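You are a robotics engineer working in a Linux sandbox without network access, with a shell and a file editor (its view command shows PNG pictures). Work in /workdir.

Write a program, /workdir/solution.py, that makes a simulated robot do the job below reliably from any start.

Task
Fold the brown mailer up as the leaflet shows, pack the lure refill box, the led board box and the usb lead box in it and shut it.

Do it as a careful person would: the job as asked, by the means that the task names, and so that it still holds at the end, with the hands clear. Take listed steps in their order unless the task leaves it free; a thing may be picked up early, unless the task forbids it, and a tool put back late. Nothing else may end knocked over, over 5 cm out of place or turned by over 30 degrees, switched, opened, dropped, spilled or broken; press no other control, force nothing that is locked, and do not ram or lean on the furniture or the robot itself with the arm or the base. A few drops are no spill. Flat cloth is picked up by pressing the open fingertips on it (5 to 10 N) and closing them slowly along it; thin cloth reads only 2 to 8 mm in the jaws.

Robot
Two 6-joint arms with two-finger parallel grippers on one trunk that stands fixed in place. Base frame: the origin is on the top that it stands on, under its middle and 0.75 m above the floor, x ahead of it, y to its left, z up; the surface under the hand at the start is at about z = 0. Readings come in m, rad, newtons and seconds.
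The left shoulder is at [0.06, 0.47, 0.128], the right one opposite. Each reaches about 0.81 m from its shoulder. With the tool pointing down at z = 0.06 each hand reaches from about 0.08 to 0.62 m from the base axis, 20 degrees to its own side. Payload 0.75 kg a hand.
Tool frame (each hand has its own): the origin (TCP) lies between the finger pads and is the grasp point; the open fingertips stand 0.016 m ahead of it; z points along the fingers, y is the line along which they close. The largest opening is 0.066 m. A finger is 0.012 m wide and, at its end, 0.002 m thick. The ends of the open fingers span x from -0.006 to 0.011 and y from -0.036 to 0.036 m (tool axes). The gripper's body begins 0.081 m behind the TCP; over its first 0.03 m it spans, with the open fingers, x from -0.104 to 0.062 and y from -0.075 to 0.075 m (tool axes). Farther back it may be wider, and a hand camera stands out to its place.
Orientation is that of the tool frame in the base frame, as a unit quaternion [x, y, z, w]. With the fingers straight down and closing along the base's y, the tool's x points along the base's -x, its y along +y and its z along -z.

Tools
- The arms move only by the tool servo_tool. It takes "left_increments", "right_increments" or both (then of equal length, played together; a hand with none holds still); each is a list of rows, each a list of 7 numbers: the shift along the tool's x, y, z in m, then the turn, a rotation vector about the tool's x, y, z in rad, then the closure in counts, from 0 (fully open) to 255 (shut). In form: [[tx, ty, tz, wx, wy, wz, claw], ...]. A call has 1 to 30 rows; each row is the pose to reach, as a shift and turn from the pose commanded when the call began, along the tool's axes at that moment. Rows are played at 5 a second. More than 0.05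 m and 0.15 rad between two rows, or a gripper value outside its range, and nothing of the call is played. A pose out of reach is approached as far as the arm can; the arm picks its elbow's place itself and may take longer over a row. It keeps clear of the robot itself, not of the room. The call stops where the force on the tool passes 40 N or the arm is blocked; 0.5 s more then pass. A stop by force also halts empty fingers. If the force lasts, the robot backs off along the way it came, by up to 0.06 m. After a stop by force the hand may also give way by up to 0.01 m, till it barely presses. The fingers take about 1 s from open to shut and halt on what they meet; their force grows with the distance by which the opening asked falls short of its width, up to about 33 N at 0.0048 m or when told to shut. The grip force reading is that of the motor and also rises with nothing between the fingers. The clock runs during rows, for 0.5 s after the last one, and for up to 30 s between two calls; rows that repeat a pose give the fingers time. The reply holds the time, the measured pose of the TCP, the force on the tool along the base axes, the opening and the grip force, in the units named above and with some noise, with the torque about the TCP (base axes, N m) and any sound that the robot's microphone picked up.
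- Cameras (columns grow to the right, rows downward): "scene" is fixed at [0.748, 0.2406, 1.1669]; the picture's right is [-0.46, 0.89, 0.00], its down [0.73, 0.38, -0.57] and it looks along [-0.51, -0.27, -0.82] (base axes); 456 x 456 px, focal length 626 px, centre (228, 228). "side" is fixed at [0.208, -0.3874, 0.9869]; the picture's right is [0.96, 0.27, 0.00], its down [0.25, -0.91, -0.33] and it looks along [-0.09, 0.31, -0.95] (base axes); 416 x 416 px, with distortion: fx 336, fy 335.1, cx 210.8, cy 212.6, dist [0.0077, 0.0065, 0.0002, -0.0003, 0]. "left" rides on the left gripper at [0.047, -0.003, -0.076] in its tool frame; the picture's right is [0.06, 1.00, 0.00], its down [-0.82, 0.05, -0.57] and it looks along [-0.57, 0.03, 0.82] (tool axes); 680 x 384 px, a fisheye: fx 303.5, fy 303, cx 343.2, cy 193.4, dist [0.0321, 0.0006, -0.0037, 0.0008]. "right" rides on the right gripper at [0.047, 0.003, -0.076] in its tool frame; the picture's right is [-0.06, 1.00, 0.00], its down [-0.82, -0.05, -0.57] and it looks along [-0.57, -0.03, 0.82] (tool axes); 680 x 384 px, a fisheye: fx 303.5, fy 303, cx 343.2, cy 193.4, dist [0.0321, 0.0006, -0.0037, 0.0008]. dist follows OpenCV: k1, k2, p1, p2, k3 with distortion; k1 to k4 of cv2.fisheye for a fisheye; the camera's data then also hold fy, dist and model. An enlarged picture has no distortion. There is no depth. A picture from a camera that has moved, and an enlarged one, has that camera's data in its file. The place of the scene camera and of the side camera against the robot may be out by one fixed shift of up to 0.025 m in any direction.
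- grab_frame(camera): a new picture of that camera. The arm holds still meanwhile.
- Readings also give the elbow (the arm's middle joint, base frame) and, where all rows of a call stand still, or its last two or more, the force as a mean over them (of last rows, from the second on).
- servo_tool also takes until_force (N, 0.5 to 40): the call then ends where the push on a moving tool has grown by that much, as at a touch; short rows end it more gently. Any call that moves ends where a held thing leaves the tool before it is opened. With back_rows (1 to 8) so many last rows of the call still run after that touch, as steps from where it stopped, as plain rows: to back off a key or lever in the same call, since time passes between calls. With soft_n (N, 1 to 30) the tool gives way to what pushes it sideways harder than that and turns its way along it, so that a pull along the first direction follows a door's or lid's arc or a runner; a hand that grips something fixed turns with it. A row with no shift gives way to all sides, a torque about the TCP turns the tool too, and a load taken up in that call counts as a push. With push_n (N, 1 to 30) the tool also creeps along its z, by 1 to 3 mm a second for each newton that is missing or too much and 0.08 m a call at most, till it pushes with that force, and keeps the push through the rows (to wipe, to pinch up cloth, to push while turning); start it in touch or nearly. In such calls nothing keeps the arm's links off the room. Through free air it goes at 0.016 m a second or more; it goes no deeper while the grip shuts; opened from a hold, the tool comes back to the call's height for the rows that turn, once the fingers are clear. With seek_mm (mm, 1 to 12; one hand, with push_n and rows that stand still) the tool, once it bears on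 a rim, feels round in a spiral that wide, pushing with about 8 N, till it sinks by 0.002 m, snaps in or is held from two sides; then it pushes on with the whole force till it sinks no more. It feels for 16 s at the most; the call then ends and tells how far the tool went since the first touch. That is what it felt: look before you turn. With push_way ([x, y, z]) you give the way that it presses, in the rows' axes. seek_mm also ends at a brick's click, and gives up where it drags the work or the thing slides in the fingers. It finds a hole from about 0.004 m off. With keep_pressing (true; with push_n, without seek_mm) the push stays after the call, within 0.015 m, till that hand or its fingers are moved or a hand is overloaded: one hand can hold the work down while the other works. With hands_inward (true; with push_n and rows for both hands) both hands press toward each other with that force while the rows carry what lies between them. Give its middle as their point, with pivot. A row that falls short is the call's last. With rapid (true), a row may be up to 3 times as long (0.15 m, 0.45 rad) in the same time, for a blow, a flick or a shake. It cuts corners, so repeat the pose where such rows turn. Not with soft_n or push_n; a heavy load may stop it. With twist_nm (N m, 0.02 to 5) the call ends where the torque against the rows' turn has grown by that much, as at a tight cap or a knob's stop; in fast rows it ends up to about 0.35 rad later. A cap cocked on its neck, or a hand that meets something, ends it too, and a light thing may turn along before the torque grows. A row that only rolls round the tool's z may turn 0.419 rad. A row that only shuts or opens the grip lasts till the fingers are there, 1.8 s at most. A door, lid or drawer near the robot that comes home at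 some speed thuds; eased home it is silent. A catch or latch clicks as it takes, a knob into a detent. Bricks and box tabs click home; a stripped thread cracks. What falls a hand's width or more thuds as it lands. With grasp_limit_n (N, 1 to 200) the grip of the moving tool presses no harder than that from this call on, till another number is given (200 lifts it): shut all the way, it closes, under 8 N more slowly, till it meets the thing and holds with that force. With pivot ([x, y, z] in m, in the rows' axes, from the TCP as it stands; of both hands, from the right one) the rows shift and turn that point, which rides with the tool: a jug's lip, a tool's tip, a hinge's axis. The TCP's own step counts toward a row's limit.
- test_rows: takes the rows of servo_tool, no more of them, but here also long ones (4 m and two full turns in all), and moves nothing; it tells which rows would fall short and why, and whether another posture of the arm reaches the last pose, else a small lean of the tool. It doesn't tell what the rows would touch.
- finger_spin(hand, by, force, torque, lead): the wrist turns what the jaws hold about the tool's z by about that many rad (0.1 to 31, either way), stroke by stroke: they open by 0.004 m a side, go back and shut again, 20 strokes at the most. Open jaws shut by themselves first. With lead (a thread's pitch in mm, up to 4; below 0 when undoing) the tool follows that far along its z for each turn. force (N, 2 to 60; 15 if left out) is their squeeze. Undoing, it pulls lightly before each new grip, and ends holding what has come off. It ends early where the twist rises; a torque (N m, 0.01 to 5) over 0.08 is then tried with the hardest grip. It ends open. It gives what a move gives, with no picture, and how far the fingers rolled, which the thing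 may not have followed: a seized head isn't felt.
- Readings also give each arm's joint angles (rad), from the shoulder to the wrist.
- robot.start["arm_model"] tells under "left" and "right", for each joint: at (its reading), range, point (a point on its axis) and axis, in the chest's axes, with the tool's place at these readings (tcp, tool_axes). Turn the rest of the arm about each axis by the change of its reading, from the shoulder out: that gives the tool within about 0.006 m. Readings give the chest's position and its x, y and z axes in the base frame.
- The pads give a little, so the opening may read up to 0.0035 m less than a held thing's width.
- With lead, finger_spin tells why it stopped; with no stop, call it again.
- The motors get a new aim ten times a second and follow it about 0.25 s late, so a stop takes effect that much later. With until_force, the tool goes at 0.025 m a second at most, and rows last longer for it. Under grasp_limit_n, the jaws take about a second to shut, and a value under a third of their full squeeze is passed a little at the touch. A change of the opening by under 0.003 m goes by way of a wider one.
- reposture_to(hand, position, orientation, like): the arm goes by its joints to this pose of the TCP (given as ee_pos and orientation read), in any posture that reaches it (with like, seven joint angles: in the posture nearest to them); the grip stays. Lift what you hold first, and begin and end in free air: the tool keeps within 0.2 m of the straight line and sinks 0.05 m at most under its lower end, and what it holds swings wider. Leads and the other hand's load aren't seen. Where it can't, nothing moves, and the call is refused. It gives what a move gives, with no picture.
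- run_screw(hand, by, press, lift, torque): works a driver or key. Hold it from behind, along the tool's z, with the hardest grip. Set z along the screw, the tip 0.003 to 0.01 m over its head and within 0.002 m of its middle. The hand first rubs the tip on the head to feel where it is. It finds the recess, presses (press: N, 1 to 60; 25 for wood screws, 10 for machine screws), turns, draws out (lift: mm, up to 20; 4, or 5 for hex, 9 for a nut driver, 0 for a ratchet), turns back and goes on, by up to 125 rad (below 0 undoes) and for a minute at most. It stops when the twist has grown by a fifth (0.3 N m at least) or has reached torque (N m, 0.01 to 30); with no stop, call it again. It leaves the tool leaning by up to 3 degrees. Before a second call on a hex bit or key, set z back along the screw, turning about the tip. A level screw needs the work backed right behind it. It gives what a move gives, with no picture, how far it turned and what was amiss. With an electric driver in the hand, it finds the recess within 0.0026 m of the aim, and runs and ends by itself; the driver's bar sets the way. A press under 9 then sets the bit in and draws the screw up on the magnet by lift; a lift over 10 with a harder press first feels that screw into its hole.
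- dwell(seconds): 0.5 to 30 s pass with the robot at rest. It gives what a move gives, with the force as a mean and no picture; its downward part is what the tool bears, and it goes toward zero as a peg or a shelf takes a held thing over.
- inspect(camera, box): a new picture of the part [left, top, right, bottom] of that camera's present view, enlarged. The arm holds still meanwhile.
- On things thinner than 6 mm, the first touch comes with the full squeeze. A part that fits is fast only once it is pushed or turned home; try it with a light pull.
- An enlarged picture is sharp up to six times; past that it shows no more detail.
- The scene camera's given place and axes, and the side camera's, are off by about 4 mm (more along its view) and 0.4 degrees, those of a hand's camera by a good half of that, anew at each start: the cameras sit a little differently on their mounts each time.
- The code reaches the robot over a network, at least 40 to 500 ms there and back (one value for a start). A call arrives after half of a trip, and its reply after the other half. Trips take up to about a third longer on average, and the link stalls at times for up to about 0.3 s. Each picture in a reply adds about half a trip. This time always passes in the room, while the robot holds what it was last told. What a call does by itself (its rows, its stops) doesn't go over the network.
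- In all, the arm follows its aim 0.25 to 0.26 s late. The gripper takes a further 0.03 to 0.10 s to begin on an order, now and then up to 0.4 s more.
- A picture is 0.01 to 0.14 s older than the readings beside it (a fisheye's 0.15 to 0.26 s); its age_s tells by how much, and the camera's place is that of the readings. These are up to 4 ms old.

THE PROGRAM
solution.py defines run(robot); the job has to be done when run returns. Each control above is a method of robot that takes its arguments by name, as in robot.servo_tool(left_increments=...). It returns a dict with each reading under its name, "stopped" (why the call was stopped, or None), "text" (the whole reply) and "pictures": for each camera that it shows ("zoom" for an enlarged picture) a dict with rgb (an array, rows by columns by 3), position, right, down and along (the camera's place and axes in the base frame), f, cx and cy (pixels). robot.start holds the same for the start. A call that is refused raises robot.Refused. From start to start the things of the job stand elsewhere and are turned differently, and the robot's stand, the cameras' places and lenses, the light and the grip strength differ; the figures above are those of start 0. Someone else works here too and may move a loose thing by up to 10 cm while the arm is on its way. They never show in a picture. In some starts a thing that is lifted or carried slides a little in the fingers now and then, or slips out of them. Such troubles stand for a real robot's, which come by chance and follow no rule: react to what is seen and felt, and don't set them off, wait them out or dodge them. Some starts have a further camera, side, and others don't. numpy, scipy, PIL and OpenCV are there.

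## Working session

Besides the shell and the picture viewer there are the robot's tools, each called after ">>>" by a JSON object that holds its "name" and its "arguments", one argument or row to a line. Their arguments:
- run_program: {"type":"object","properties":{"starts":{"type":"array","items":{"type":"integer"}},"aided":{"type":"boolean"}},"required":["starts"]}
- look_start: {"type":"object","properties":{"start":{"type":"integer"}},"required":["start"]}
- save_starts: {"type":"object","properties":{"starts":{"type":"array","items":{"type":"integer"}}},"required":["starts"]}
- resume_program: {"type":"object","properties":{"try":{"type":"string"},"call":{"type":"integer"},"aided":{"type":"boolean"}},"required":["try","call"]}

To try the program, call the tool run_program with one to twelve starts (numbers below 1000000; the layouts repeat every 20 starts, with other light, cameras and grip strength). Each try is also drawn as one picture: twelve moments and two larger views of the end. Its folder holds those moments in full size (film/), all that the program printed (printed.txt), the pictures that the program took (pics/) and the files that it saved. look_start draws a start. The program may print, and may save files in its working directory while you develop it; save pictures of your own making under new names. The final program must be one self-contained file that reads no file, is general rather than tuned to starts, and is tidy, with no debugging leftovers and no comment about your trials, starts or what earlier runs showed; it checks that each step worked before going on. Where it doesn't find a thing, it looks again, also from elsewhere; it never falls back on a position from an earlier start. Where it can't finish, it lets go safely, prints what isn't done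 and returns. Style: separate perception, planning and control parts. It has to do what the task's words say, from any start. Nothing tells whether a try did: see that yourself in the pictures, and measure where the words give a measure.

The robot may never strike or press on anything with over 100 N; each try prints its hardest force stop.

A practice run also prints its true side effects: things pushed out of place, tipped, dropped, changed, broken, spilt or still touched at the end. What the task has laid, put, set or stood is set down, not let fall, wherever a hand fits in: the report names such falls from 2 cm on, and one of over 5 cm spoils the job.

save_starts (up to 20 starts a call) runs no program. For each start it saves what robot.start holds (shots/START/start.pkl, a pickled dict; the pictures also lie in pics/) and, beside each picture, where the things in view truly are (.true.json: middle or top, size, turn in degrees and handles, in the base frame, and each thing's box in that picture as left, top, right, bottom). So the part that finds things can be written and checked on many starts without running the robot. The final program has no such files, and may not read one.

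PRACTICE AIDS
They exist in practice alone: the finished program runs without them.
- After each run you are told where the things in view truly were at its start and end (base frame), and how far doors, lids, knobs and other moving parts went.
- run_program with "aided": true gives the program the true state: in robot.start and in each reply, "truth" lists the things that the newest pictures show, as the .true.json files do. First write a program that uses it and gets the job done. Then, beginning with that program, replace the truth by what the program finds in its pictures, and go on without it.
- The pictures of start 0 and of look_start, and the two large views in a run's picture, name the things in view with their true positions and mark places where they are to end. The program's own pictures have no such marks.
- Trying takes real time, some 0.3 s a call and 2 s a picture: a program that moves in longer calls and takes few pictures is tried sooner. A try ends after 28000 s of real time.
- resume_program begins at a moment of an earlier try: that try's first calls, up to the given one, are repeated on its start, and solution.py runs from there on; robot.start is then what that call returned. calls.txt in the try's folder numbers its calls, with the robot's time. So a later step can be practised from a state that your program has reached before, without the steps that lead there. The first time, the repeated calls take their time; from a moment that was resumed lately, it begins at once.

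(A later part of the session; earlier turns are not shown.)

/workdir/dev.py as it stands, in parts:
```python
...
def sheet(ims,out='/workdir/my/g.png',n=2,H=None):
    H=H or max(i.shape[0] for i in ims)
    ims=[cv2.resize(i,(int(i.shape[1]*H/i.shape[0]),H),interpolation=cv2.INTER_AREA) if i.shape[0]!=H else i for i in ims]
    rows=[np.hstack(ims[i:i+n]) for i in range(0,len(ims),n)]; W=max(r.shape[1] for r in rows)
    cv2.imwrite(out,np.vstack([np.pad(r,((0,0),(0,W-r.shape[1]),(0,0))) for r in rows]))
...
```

```bash
cd /workdir; ./o 4 400 'f[0-9]*'
```

```text
/workdir/runs/027_start8
 slide L:alo=40,asi=0,fli=-1 [ 204.7  -16.9 -109.4] -> [ 204.7    3.1 -129.4] 3
  seen: moved [ 2.6 -0.3 -0.1] share 0.91 | FW=75 | [206, 8, 2] -129 t0
 plan 0.0 L:alo=0,asi=0,fli=1 14s
[90] fold l tip [-185.7   -0.8   23.8] err [-3.2 -2.3 -1.2] F [-8. -6. 22.] op 58.1 | FW=75 LIW=47 | [208, 8, 2] -129 t0
   held True
 plan 0.0 L:alo=0,asi=0,fli=1 0s
[97] fold l tip [-182.1   -0.4   23.6] err [-3.6 -1.8  1.4] F [ -9. -10.  25.] op 52.7 | FW=75 LIW=69 | [207, 8, 2] -129 t0
   held True
  seen: moved [-1.1  0.2  0.4] share 0.92 | FW=75 LIW=33? | [207, 8, 2] -129 t0
 plan 0.38 R:alo=-30,asi=0,fli=-1 0s
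[111] fold r tip [180.8  31.3  25.7] err [-1.7 -0.6  0.6] F [13.  4. 26.] op 58.5 | FW=75 LIW=33? RIW=48 | [209, 13, 2] -129 t0
   held True
 plan 0.51 R:alo=-30,asi=0,fli=-1 0s
[118] fold r tip [174.9  31.6  16.8] err [-3.6 -0.3 -5.3] F [ 9.  2. 19.] op 36.9 | FW=75 LIW=33? RIW=6 ROW=-2 RWT=-5 | [210, 13, 3] -129 t0
   held False
 plan 0.51 R:alo=-30,asi=0,fli=-1 0s
[125] fold r tip [176.1  31.9  17. ] err [-2.4 -0.  -5.1] F [ 9.  3. 21.] op 37.0 | FW=75 LIW=33? RIW=6 ROW=-2 RWT=-4 | [209, 14, 3] -129 t0
   held False
 plan 0.51 R:alo=-30,asi=0,fli=-1 0s
[132] fold r tip [175.4  32.1  16.9] err [-3.1  0.2 -5.2] F [ 9.  2. 21.] op 37.4 | FW=75 LIW=33? RIW=6 ROW=-2 RWT=-4 | [211, 17, 3] -129 t0
   held False
  seen: moved [-13.3  -2.7  -0.2] share 0.94 | FW=75 LIW=33? RIW=14 | [213, 20, 2] -129 t0
 plan 0.67 R:alo=-30,asi=0,fli=-1 0s
[144] fold r tip [177.1  32.9  18.3] err [-2.8  1.1 -5.5] F [11.  3. 22.] op 41.0 | FW=75 LIW=33? RIW=11 RWT=-3 | [213, 24, 2] -128 t0
   TEXT 145 ['stopped in row 2 (right hand): the force on the tool passed its limit at 44 N (the readings are from after the stop); the commanded pose is now the measured one']
[145] open STOPPED r tip [180.   32.8  26.2] err [0. 0. 0.] F [1. 1. 1.] op 56.2 | FW=75 LIW=33? RIW=14 | [214, 26, 2] -129 t0
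   held False
 plan 0.67 R:alo=-30,asi=0,fli=-1 0s
[151] fold r tip [174.3  31.2  18.4] err [-5.6 -0.6 -5.4] F [ 9.  2. 18.] op 41.7 | FW=75 LIW=33? RIW=6 ROW=-2 RWT=-4 | [216, 29, 3] -129 t0
   held False
 plan 0.67 R:alo=-30,asi=0,fli=-1 0s
[158] fold r tip [174.1  30.4  18.5] err [-5.9 -1.3 -5.3] F [ 9.  2. 18.] op 41.2 | FW=75 LIW=33? RIW=6 ROW=-2 RWT=-4 | [218, 32, 3] -129 t0
   held False
 plan 0.67 R:alo=-30,asi=0,fli=-1 0s
[165] fold r tip [174.   30.9  18.6] err [-5.9 -0.9 -5.2] F [ 9.  2. 17.] op 41.3 | FW=75 LIW=33? RIW=6 ROW=-2 RWT=-4 | [218, 32, 3] -129 t0
   held False
  seen: moved [-7.4 -2.8  0.3] share 0.93 | FW=75 LIW=33? RIW=13 | [216, 28, 2] -129 t0
 plan 0.78 R:alo=-30,asi=0,fli=-1 0s
[177] fold r tip [175.   31.3  25.6] err [-5.  -0.6  1.7] F [15.  5. 28.] op 59.6 | FW=75 LIW=33? RIW=58 | [219, 36, 2] -128 t0
   held True
 plan 0.78 R:alo=-30,asi=0,fli=-1 0s
[184] fold r tip [171.5  31.3  15.3] err [-5.4 -0.6 -4.9] F [ 9.  2. 18.] op 32.4 | FW=75 LIW=33? RIW=6 ROW=-2 RWT=-5 | [220, 37, 3] -129 t1
   held False
 plan 0.78 R:alo=-30,asi=0,fli=-1 0s
[191] fold r tip [170.6  31.5  14.9] err [-6.2 -0.3 -5.2] F [ 9.  2. 20.] op 31.8 | FW=75 LIW=33? RIW=6 ROW=-2 RWT=-4 | [221, 37, 3] -128 t0
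   held False
 plan 0.78 R:alo=-30,asi=0,fli=-1 0s
[198] fold r tip [171.8  32.   14.9] err [-5.   0.2 -5.2] F [ 9.  2. 20.] op 32.0 | FW=74 LIW=33? RIW=6 RWT=-4 | [221, 38, 3] -128 t0
   held False
  seen: moved [-12.4  -2.6   0.3] share 0.93 | FW=74 LIW=33? RIW=15 | [222, 39, 2] -128 t0
 plan 0.88 R:alo=30,asi=-16,fli=-1 0s
[210] fold r tip [175.9 -27.6  28.3] err [-3.1  0.5  3.9] F [15.  5. 26.] op 54.6 | FW=74 LIW=33? RIW=51 | [229, 44, 2] -130 t0
   held True
 plan 0.89 R:alo=0,asi=-16,fli=-1 0s
[217] fold r tip [174.4   3.2  15.3] err [-1.6  1.1 -5.4] F [12.  2. 18.] op 31.1 | FW=74 LIW=33? RIW=6 ROW=-2 RWT=-4 | [231, 43, 3] -130 t0
   held False
 plan 0.89 R:alo=0,asi=-16,fli=-1 0s
[224] fold r tip [173.8   2.9  15.3] err [-2.1  0.9 -5.4] F [12.  3. 19.] op 31.4 | FW=74 LIW=33? RIW=6 ROW=-2 RWT=-4 | [234, 44, 3] -130 t0
   held False
 plan 0.89 R:alo=0,asi=-16,fli=-1 0s
[231] fold r tip [174.2   2.4  15.2] err [-1.8  0.4 -5.5] F [12.  2. 20.] op 30.5 | FW=74 LIW=33? RIW=5 ROW=-2 RWT=-4 | [237, 46, 3] -130 t0
   held False
  seen: moved [-15.    8.2  -1.6] share 0.93 | FW=74 LIW=33? RIW=14 | [238, 46, 2] -130 t0
 slide L:alo=40,asi=0,fli=1 [ 233.9   39.4 -130.2] -> [ 213.9   19.4 -130.2] 2
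  seen: moved [-0.7 -1.5  0.1] share 0.92 | FW=74 LIW=32? RIW=14 | [217, 27, 2] -130 t0
 plan 0.0 R:alo=0,asi=0,fli=-1 10s
[253] fold r tip [ -1.1 244.7  19.2] err [ 0.5 -2.  -4. ] F [11.  5. 19.] op 46.2 | FW=74? LIW=32? RIW=14? | [216, 29, 2] -130 t0
   held False
 plan 0.0 R:alo=0,asi=0,fli=-1 0s
[260] fold r tip [ -0.4 243.5  18.2] err [ 1.2 -3.2 -4.9] F [10.  4. 17.] op 42.1 | FW=74? LIW=32? RIW=14? | [212, 34, 2] -130 t0
   held False
 plan 0.0 R:alo=0,asi=0,fli=-1 0s
[267] fold r tip [ -1.3 242.9  18. ] err [ 0.4 -3.8 -5.1] F [ 9.  4. 18.] op 41.8 | FW=74? LIW=32? RIW=14? | [213, 32, 2] -131 t0
   held False
 plan 0.0 R:alo=0,asi=0,fli=-1 0s
[274] fold r tip [ -1.2 243.   18.3] err [ 0.4 -3.7 -4.8] F [10.  4. 18.] op 42.4 | FW=74? LIW=32? RIW=14? | [210, 32, 2] -131 t0
   held False
  seen: moved [ 0.6 -7.9 -0.9] share 0.93 | FW=74 LIW=32? RIW=15 | [210, 32, 2] -131 t0
 plan 0.0 R:alo=0,asi=0,fli=-1 0s
[288] fold r tip [  0.  244.9  17.7] err [ 1.5 -1.8 -5.4] F [10.  4. 17.] op 42.2 | FW=74? LIW=32? RIW=15? | [210, 33, 2] -131 t0
   held False
 plan 0.0 R:alo=0,asi=0,fli=-1 0s
[295] fold r tip [  0.5 245.9  18. ] err [ 2.  -0.8 -5.1] F [ 8.  5. 17.] op 41.5 | FW=74? LIW=32? RIW=15? | [207, 37, 2] -131 t0
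   held False
 plan 0.0 R:alo=0,asi=0,fli=-1 0s
[302] fold r tip [  0.6 244.6  18.2] err [ 2.1 -2.1 -5. ] F [10.  4. 17.] op 41.7 | FW=74? LIW=32? RIW=15? | [206, 36, 2] -132 t0
   held False
 plan 0.0 R:alo=0,asi=0,fli=-1 0s
[309] fold r tip [ -1.1 246.4  18.1] err [ 0.5 -0.3 -5.1] F [ 7.  5. 16.] op 41.7 | FW=74? LIW=32? RIW=15? | [206, 35, 2] -132 t0
   held False
  seen: moved [ 1.3 -6.5 -1.1] share 0.9 | FW=74 LIW=32? RIW=15 | [204, 35, 2] -132 t0
 slide L:alo=40,asi=0,fli=1 [ 201.1   28.9 -132.1] -> [ 181.1  -11.1 -122.1] 3
  seen: moved [-0.7  0.1 -0.2] share 0.96 | FW=74? LIW=32 RIW=15 | [185, -4, 2] -122 t0
 plan 0.0 R:alo=-40,asi=0,fli=-1 9s
[333] fold r tip [-39.1 243.5  17.8] err [ 2.5 -3.2 -5.3] F [ 9.  3. 17.] op 41.8 | FW=74? LIW=32 RIW=15? TF=2 | [184, -3, 2] -123 t0
   held False
 plan 0.0 R:alo=-40,asi=0,fli=-1 0s
[340] fold r tip [-40.1 244.7  18.1] err [ 1.4 -2.  -5. ] F [ 8.  4. 18.] op 41.9 | FW=74? LIW=32 RIW=15? | [181, 2, 2] -122 t0
   held False
 plan 0.0 R:alo=-40,asi=0,fli=-1 0s
[347] fold r tip [-38.5 245.6  18. ] err [ 2.9 -1.1 -5.1] F [ 6.  4. 16.] op 41.3 | FW=74? LIW=32 RIW=15? | [180, 2, 2] -122 t0
   held False
 plan 0.0 R:alo=-40,asi=0,fli=-1 0s
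[354] fold r tip [-38.7 242.9  18.1] err [ 3.  -3.8 -5. ] F [ 6.  3. 16.] op 42.0 | FW=74? LIW=32 RIW=15? | [181, 1, 2] -123 t0
   held False
  seen: moved [-2.1 -7.4 -0.2] share 0.94 | FW=74? LIW=32 RIW=15 TF=2? | [180, 2, 2] -122 t0
 plan 0.0 R:alo=-40,asi=0,fli=-1 0s
[368] fold r tip [-38.8 247.3  22.8] err [ 2.7  0.6 -0.4] F [ 9.  4. 19.] op 53.4 | FW=74? LIW=32 RIW=15? TF=51 | [180, 4, 2] -123 t0
   held True
 plan 0.0 R:alo=-40,asi=0,fli=-1 0s
[375] fold r tip [-41.7 241.9  23.9] err [ 0.1 -1.5  3. ] F [ 6.  3. 20.] op 43.7 | FW=74? LIW=32 RIW=15? TF=74 | [179, 4, 2] -124 t0
   held True
  seen: moved [-1.3 -4.2 -1. ] share 0.95 | FW=74? LIW=32 RIW=15 TF=36? | [177, 5, 2] -123 t0
== tuck call 384 t=1017 cpu=92 | FW=74? LIW=32 RIW=15 TF=36? | [177, 5, 2] -123 t0
 plan 0.65 R:alo=40,asi=15,fli=-1 L:x=-135,y=-30,azi=180,lea=32,rol=270 0s
[392] fold r tip [ 37.7 -12.6 196.3] err [-0.6  1.1 -1. ] F [ 4.  6. -6.] op 2.0 | BW=104 FW=74 LIW=32 LWT=2 L=6 RIW=15? TF=6 | [175, 6, 2] -124 t0
  seen: moved [ 0.2 -2.7 -1. ] share 0.55 | BW=48? FW=74? LIW=32 RIW=15 TF=21 | [175, 6, 2] -124 t0
 plan 0.94 R:azi=72,lea=72,rol=270,fol=0,rea=12,alo=55 L:x=-135,y=-30,azi=180,lea=46,rol=270 1s
[410] fold r tip [56.8  3.1 54.2] err [0.2 2.2 1.5] F [0. 4. 3.] op 0.0 | BW=136 FW=74? LBE=-2 LIW=32 L=2 RBE=-2 RIW=15? TF=22 | [175, 6, 2] -125 t0
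  seen: moved [-0.1 -0.6 -0.4] share 0.67 | BW=80? FW=74? LIW=32? RIW=15 TF=22 | [175, 6, 2] -125 t0
== back call 422 t=1134 cpu=104 | BW=80? FW=74? LIW=32? RIW=15 TF=22 | [175, 6, 2] -125 t0
 plan 1.13 L:azi=288,lea=12,rol=180,fol=0,rea=36,alo=-96 R:x=120,y=-25,azi=90,lea=16,rol=225 1s
[428] fold l tip [-66.6 -38.7  47.1] err [-3.3  1.7  0.1] F [-4. -3.  1.] op 0.1 | BW=80 FW=70 LFE=150 LIW=32 RIW=15 TF=22? | [176, 2, 2] -127 t0
    | BW=80 FW=70 LFE=150 LIW=32? RIW=15 TF=22? | [176, 2, 2] -127 t0
  seen: moved [ 3.   3.5 -1.6] share 0.62 | BW=80? FW=65? LFE=88 LIW=32? RIW=15 TF=22 | [176, 2, 2] -127 t0
 slide L:alo=40,asi=0,fli=-1 [ 171.9   -4.2 -126.6] -> [231.9  55.8 -36.6] 10
  seen: moved [-0.7 -0.1 -1.2] share 0.93 | BW=76 FW=72? LFE=88 LIW=32 RIW=15? TF=22 | [235, 63, 2] -38 t0
 plan 0.46 R:azi=312,lea=58,rol=180,fol=0.4,rea=36,alo=96 L:x=-60,y=-25,azi=0,lea=0,rol=270 9s
[458] fold r tip [ 61.7 -48.4  48.1] err [ 3.4 -0.   2. ] F [ 0. -5.  0.] op 0.0 | BW=76 FW=66 LFE=88 LIW=32 RFE=142 RIW=15 TF=22? | [235, 63, 2] -38 t0
    | BW=76 FW=66 LFE=88 LIW=32 RFE=142 RIW=15? TF=22? | [235, 63, 2] -38 t0
  seen: moved [-0.8  0.6 -0.1] share 0.8 | BW=76 FW=66? LFE=88 LIW=32 RFE=82? RIW=15? TF=22 | [235, 64, 2] -38 t0
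 slide L:alo=40,asi=0,fli=1 [231.   57.1 -37.9] -> [191.   57.1 122.1] 19
  seen: moved [ 1.4 11.9 -4. ] share 0.25 | BW=72? FW=74? LFE=87? LIW=32? RFE=82 RIW=15 TF=22 | [193, 63, 2] 122 t0
 plan 1.19 R:azi=168,lea=58,rol=90,fol=0.4,rea=36,alo=96 L:x=60,y=-25,azi=90,lea=16,rol=180 15s
    self.approach(work)
    ~~~~~~~~~~~~~^^^^^^
  File "/workdir/src/g_job.py", line 146, in approach
    self.travel(choice.side, choice.joints[0], choice.strokes.openings[0])
    ~~~~~~~~~~~^^^^^^^^^^^^^^^^^^^^^^^^^^^^^^^^^^^^^^^^^^^^^^^^^^^^^^^^^^^
  File "/workdir/src/g_job.py", line 36, in travel
    raise Trouble(f"no free way for the {side} arm")
dev.Trouble: no free way for the right arm
```

View /workdir/runs/027_start8/film.png

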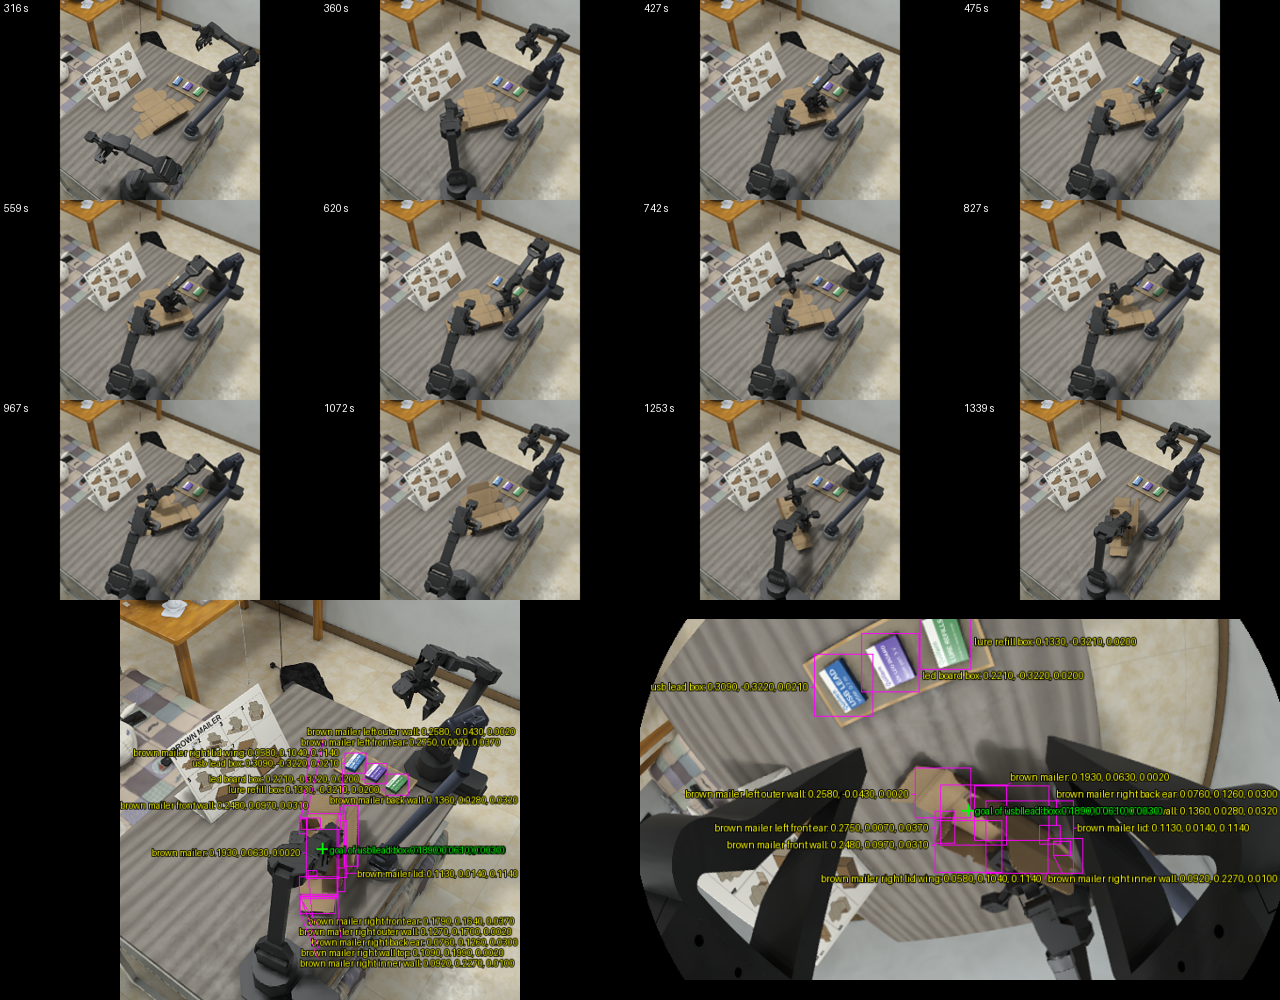

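```bash
cd /workdir; ls -ld --time-style=full-iso runs/00[1-6]* | cut -c30-; cat dev.py
```

```text
 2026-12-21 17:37:49.118355031 +0000 runs/002_start9
 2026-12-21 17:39:17.322355031 +0000 runs/003_start9
 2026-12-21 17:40:44.710355031 +0000 runs/004_start9
 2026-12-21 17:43:17.290355031 +0000 runs/005_start9
 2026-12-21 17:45:52.686355031 +0000 runs/006_start8
import glob,os,pickle,json,sys
for _f in sorted(glob.glob('/workdir/src/*.py')): exec(compile(open(_f).read(),_f,'exec'))
np.set_printoptions(precision=2,suppress=True,linewidth=200)
def sheet(ims,out='/workdir/my/g.png',n=2,H=None):
    H=H or max(i.shape[0] for i in ims)
    ims=[cv2.resize(i,(int(i.shape[1]*H/i.shape[0]),H),interpolation=cv2.INTER_AREA) if i.shape[0]!=H else i for i in ims]
    rows=[np.hstack(ims[i:i+n]) for i in range(0,len(ims),n)]; W=max(r.shape[1] for r in rows)
    cv2.imwrite(out,np.vstack([np.pad(r,((0,0),(0,W-r.shape[1]),(0,0))) for r in rows]))
def overlay(v,m,k=1,text=''):
    im=cv2.resize(v.rgb[:,:,::-1].astype(np.uint8),None,fx=k,fy=k,interpolation=cv2.INTER_CUBIC)
    us=cv2.resize(v.usable,None,fx=k,fy=k,interpolation=cv2.INTER_NEAREST)==0; im[us,0]=np.minimum(im[us,0],195)+60
    for u in outline_in(v,m.frames())[2]: cv2.circle(im,tuple((((u+.5)*k-.5)*8).astype(int)),9,(0,0,255),-1,cv2.LINE_AA,3)
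    cv2.putText(im,text,(4,16),0,0.5,(0,255,255),1)
    return im
def truth_of(s):
    D={}
    for c in('scene','side','left','right'):
        T=json.load(open(f'/workdir/shots/{s}/pics/000_{c}.true.json'))
        for t in (T if isinstance(T,list) else T['things']): D[t['name']]=t
    return D
def tpose(t): return planar(1000*t['centre'][0],1000*t['centre'][1],rad(t['yaw']))
def xyt(T): return vec(T[0,3],T[1,3],np.degrees(heading(T))).round(1)
def wire(im,v,T,pts,col,k=1):
    P=apply(T,pts); P=np.concatenate([np.linspace(a,b,8) for a,b in zip(P,np.roll(P,-1,0))])
    cv2.polylines(im,[(((v.project(P)+.5)*k-.5)*8).clip(-2e4,2e4).astype(np.int32)],True,col,1,cv2.LINE_AA,3)
```

```bash
cd /workdir; ls runs/027_start8/o*.png | xargs -n1 basename | tr '\n' ' '; python3 -c "
from dev import *
sheet([cv2.imread(f'runs/027_start8/o{n}.png') for n in (384,422,467)  if os.path.exists(f'runs/027_start8/o{n}.png')] or [],'my/g.png',1)"
```

```text
o106.png o139.png o172.png o205.png o238.png o248.png o283.png o318.png o328.png o363.png o384.png o403.png o422.png o441.png o451.png o473.png o484.png o85.png 
```

```bash
cd /workdir; python3 -c "
from dev import *
sheet([cv2.imread(f'runs/027_start8/o{n}.png') for n in (384,422,484)],'my/g.png',1)"
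```

```text
(no output)
```

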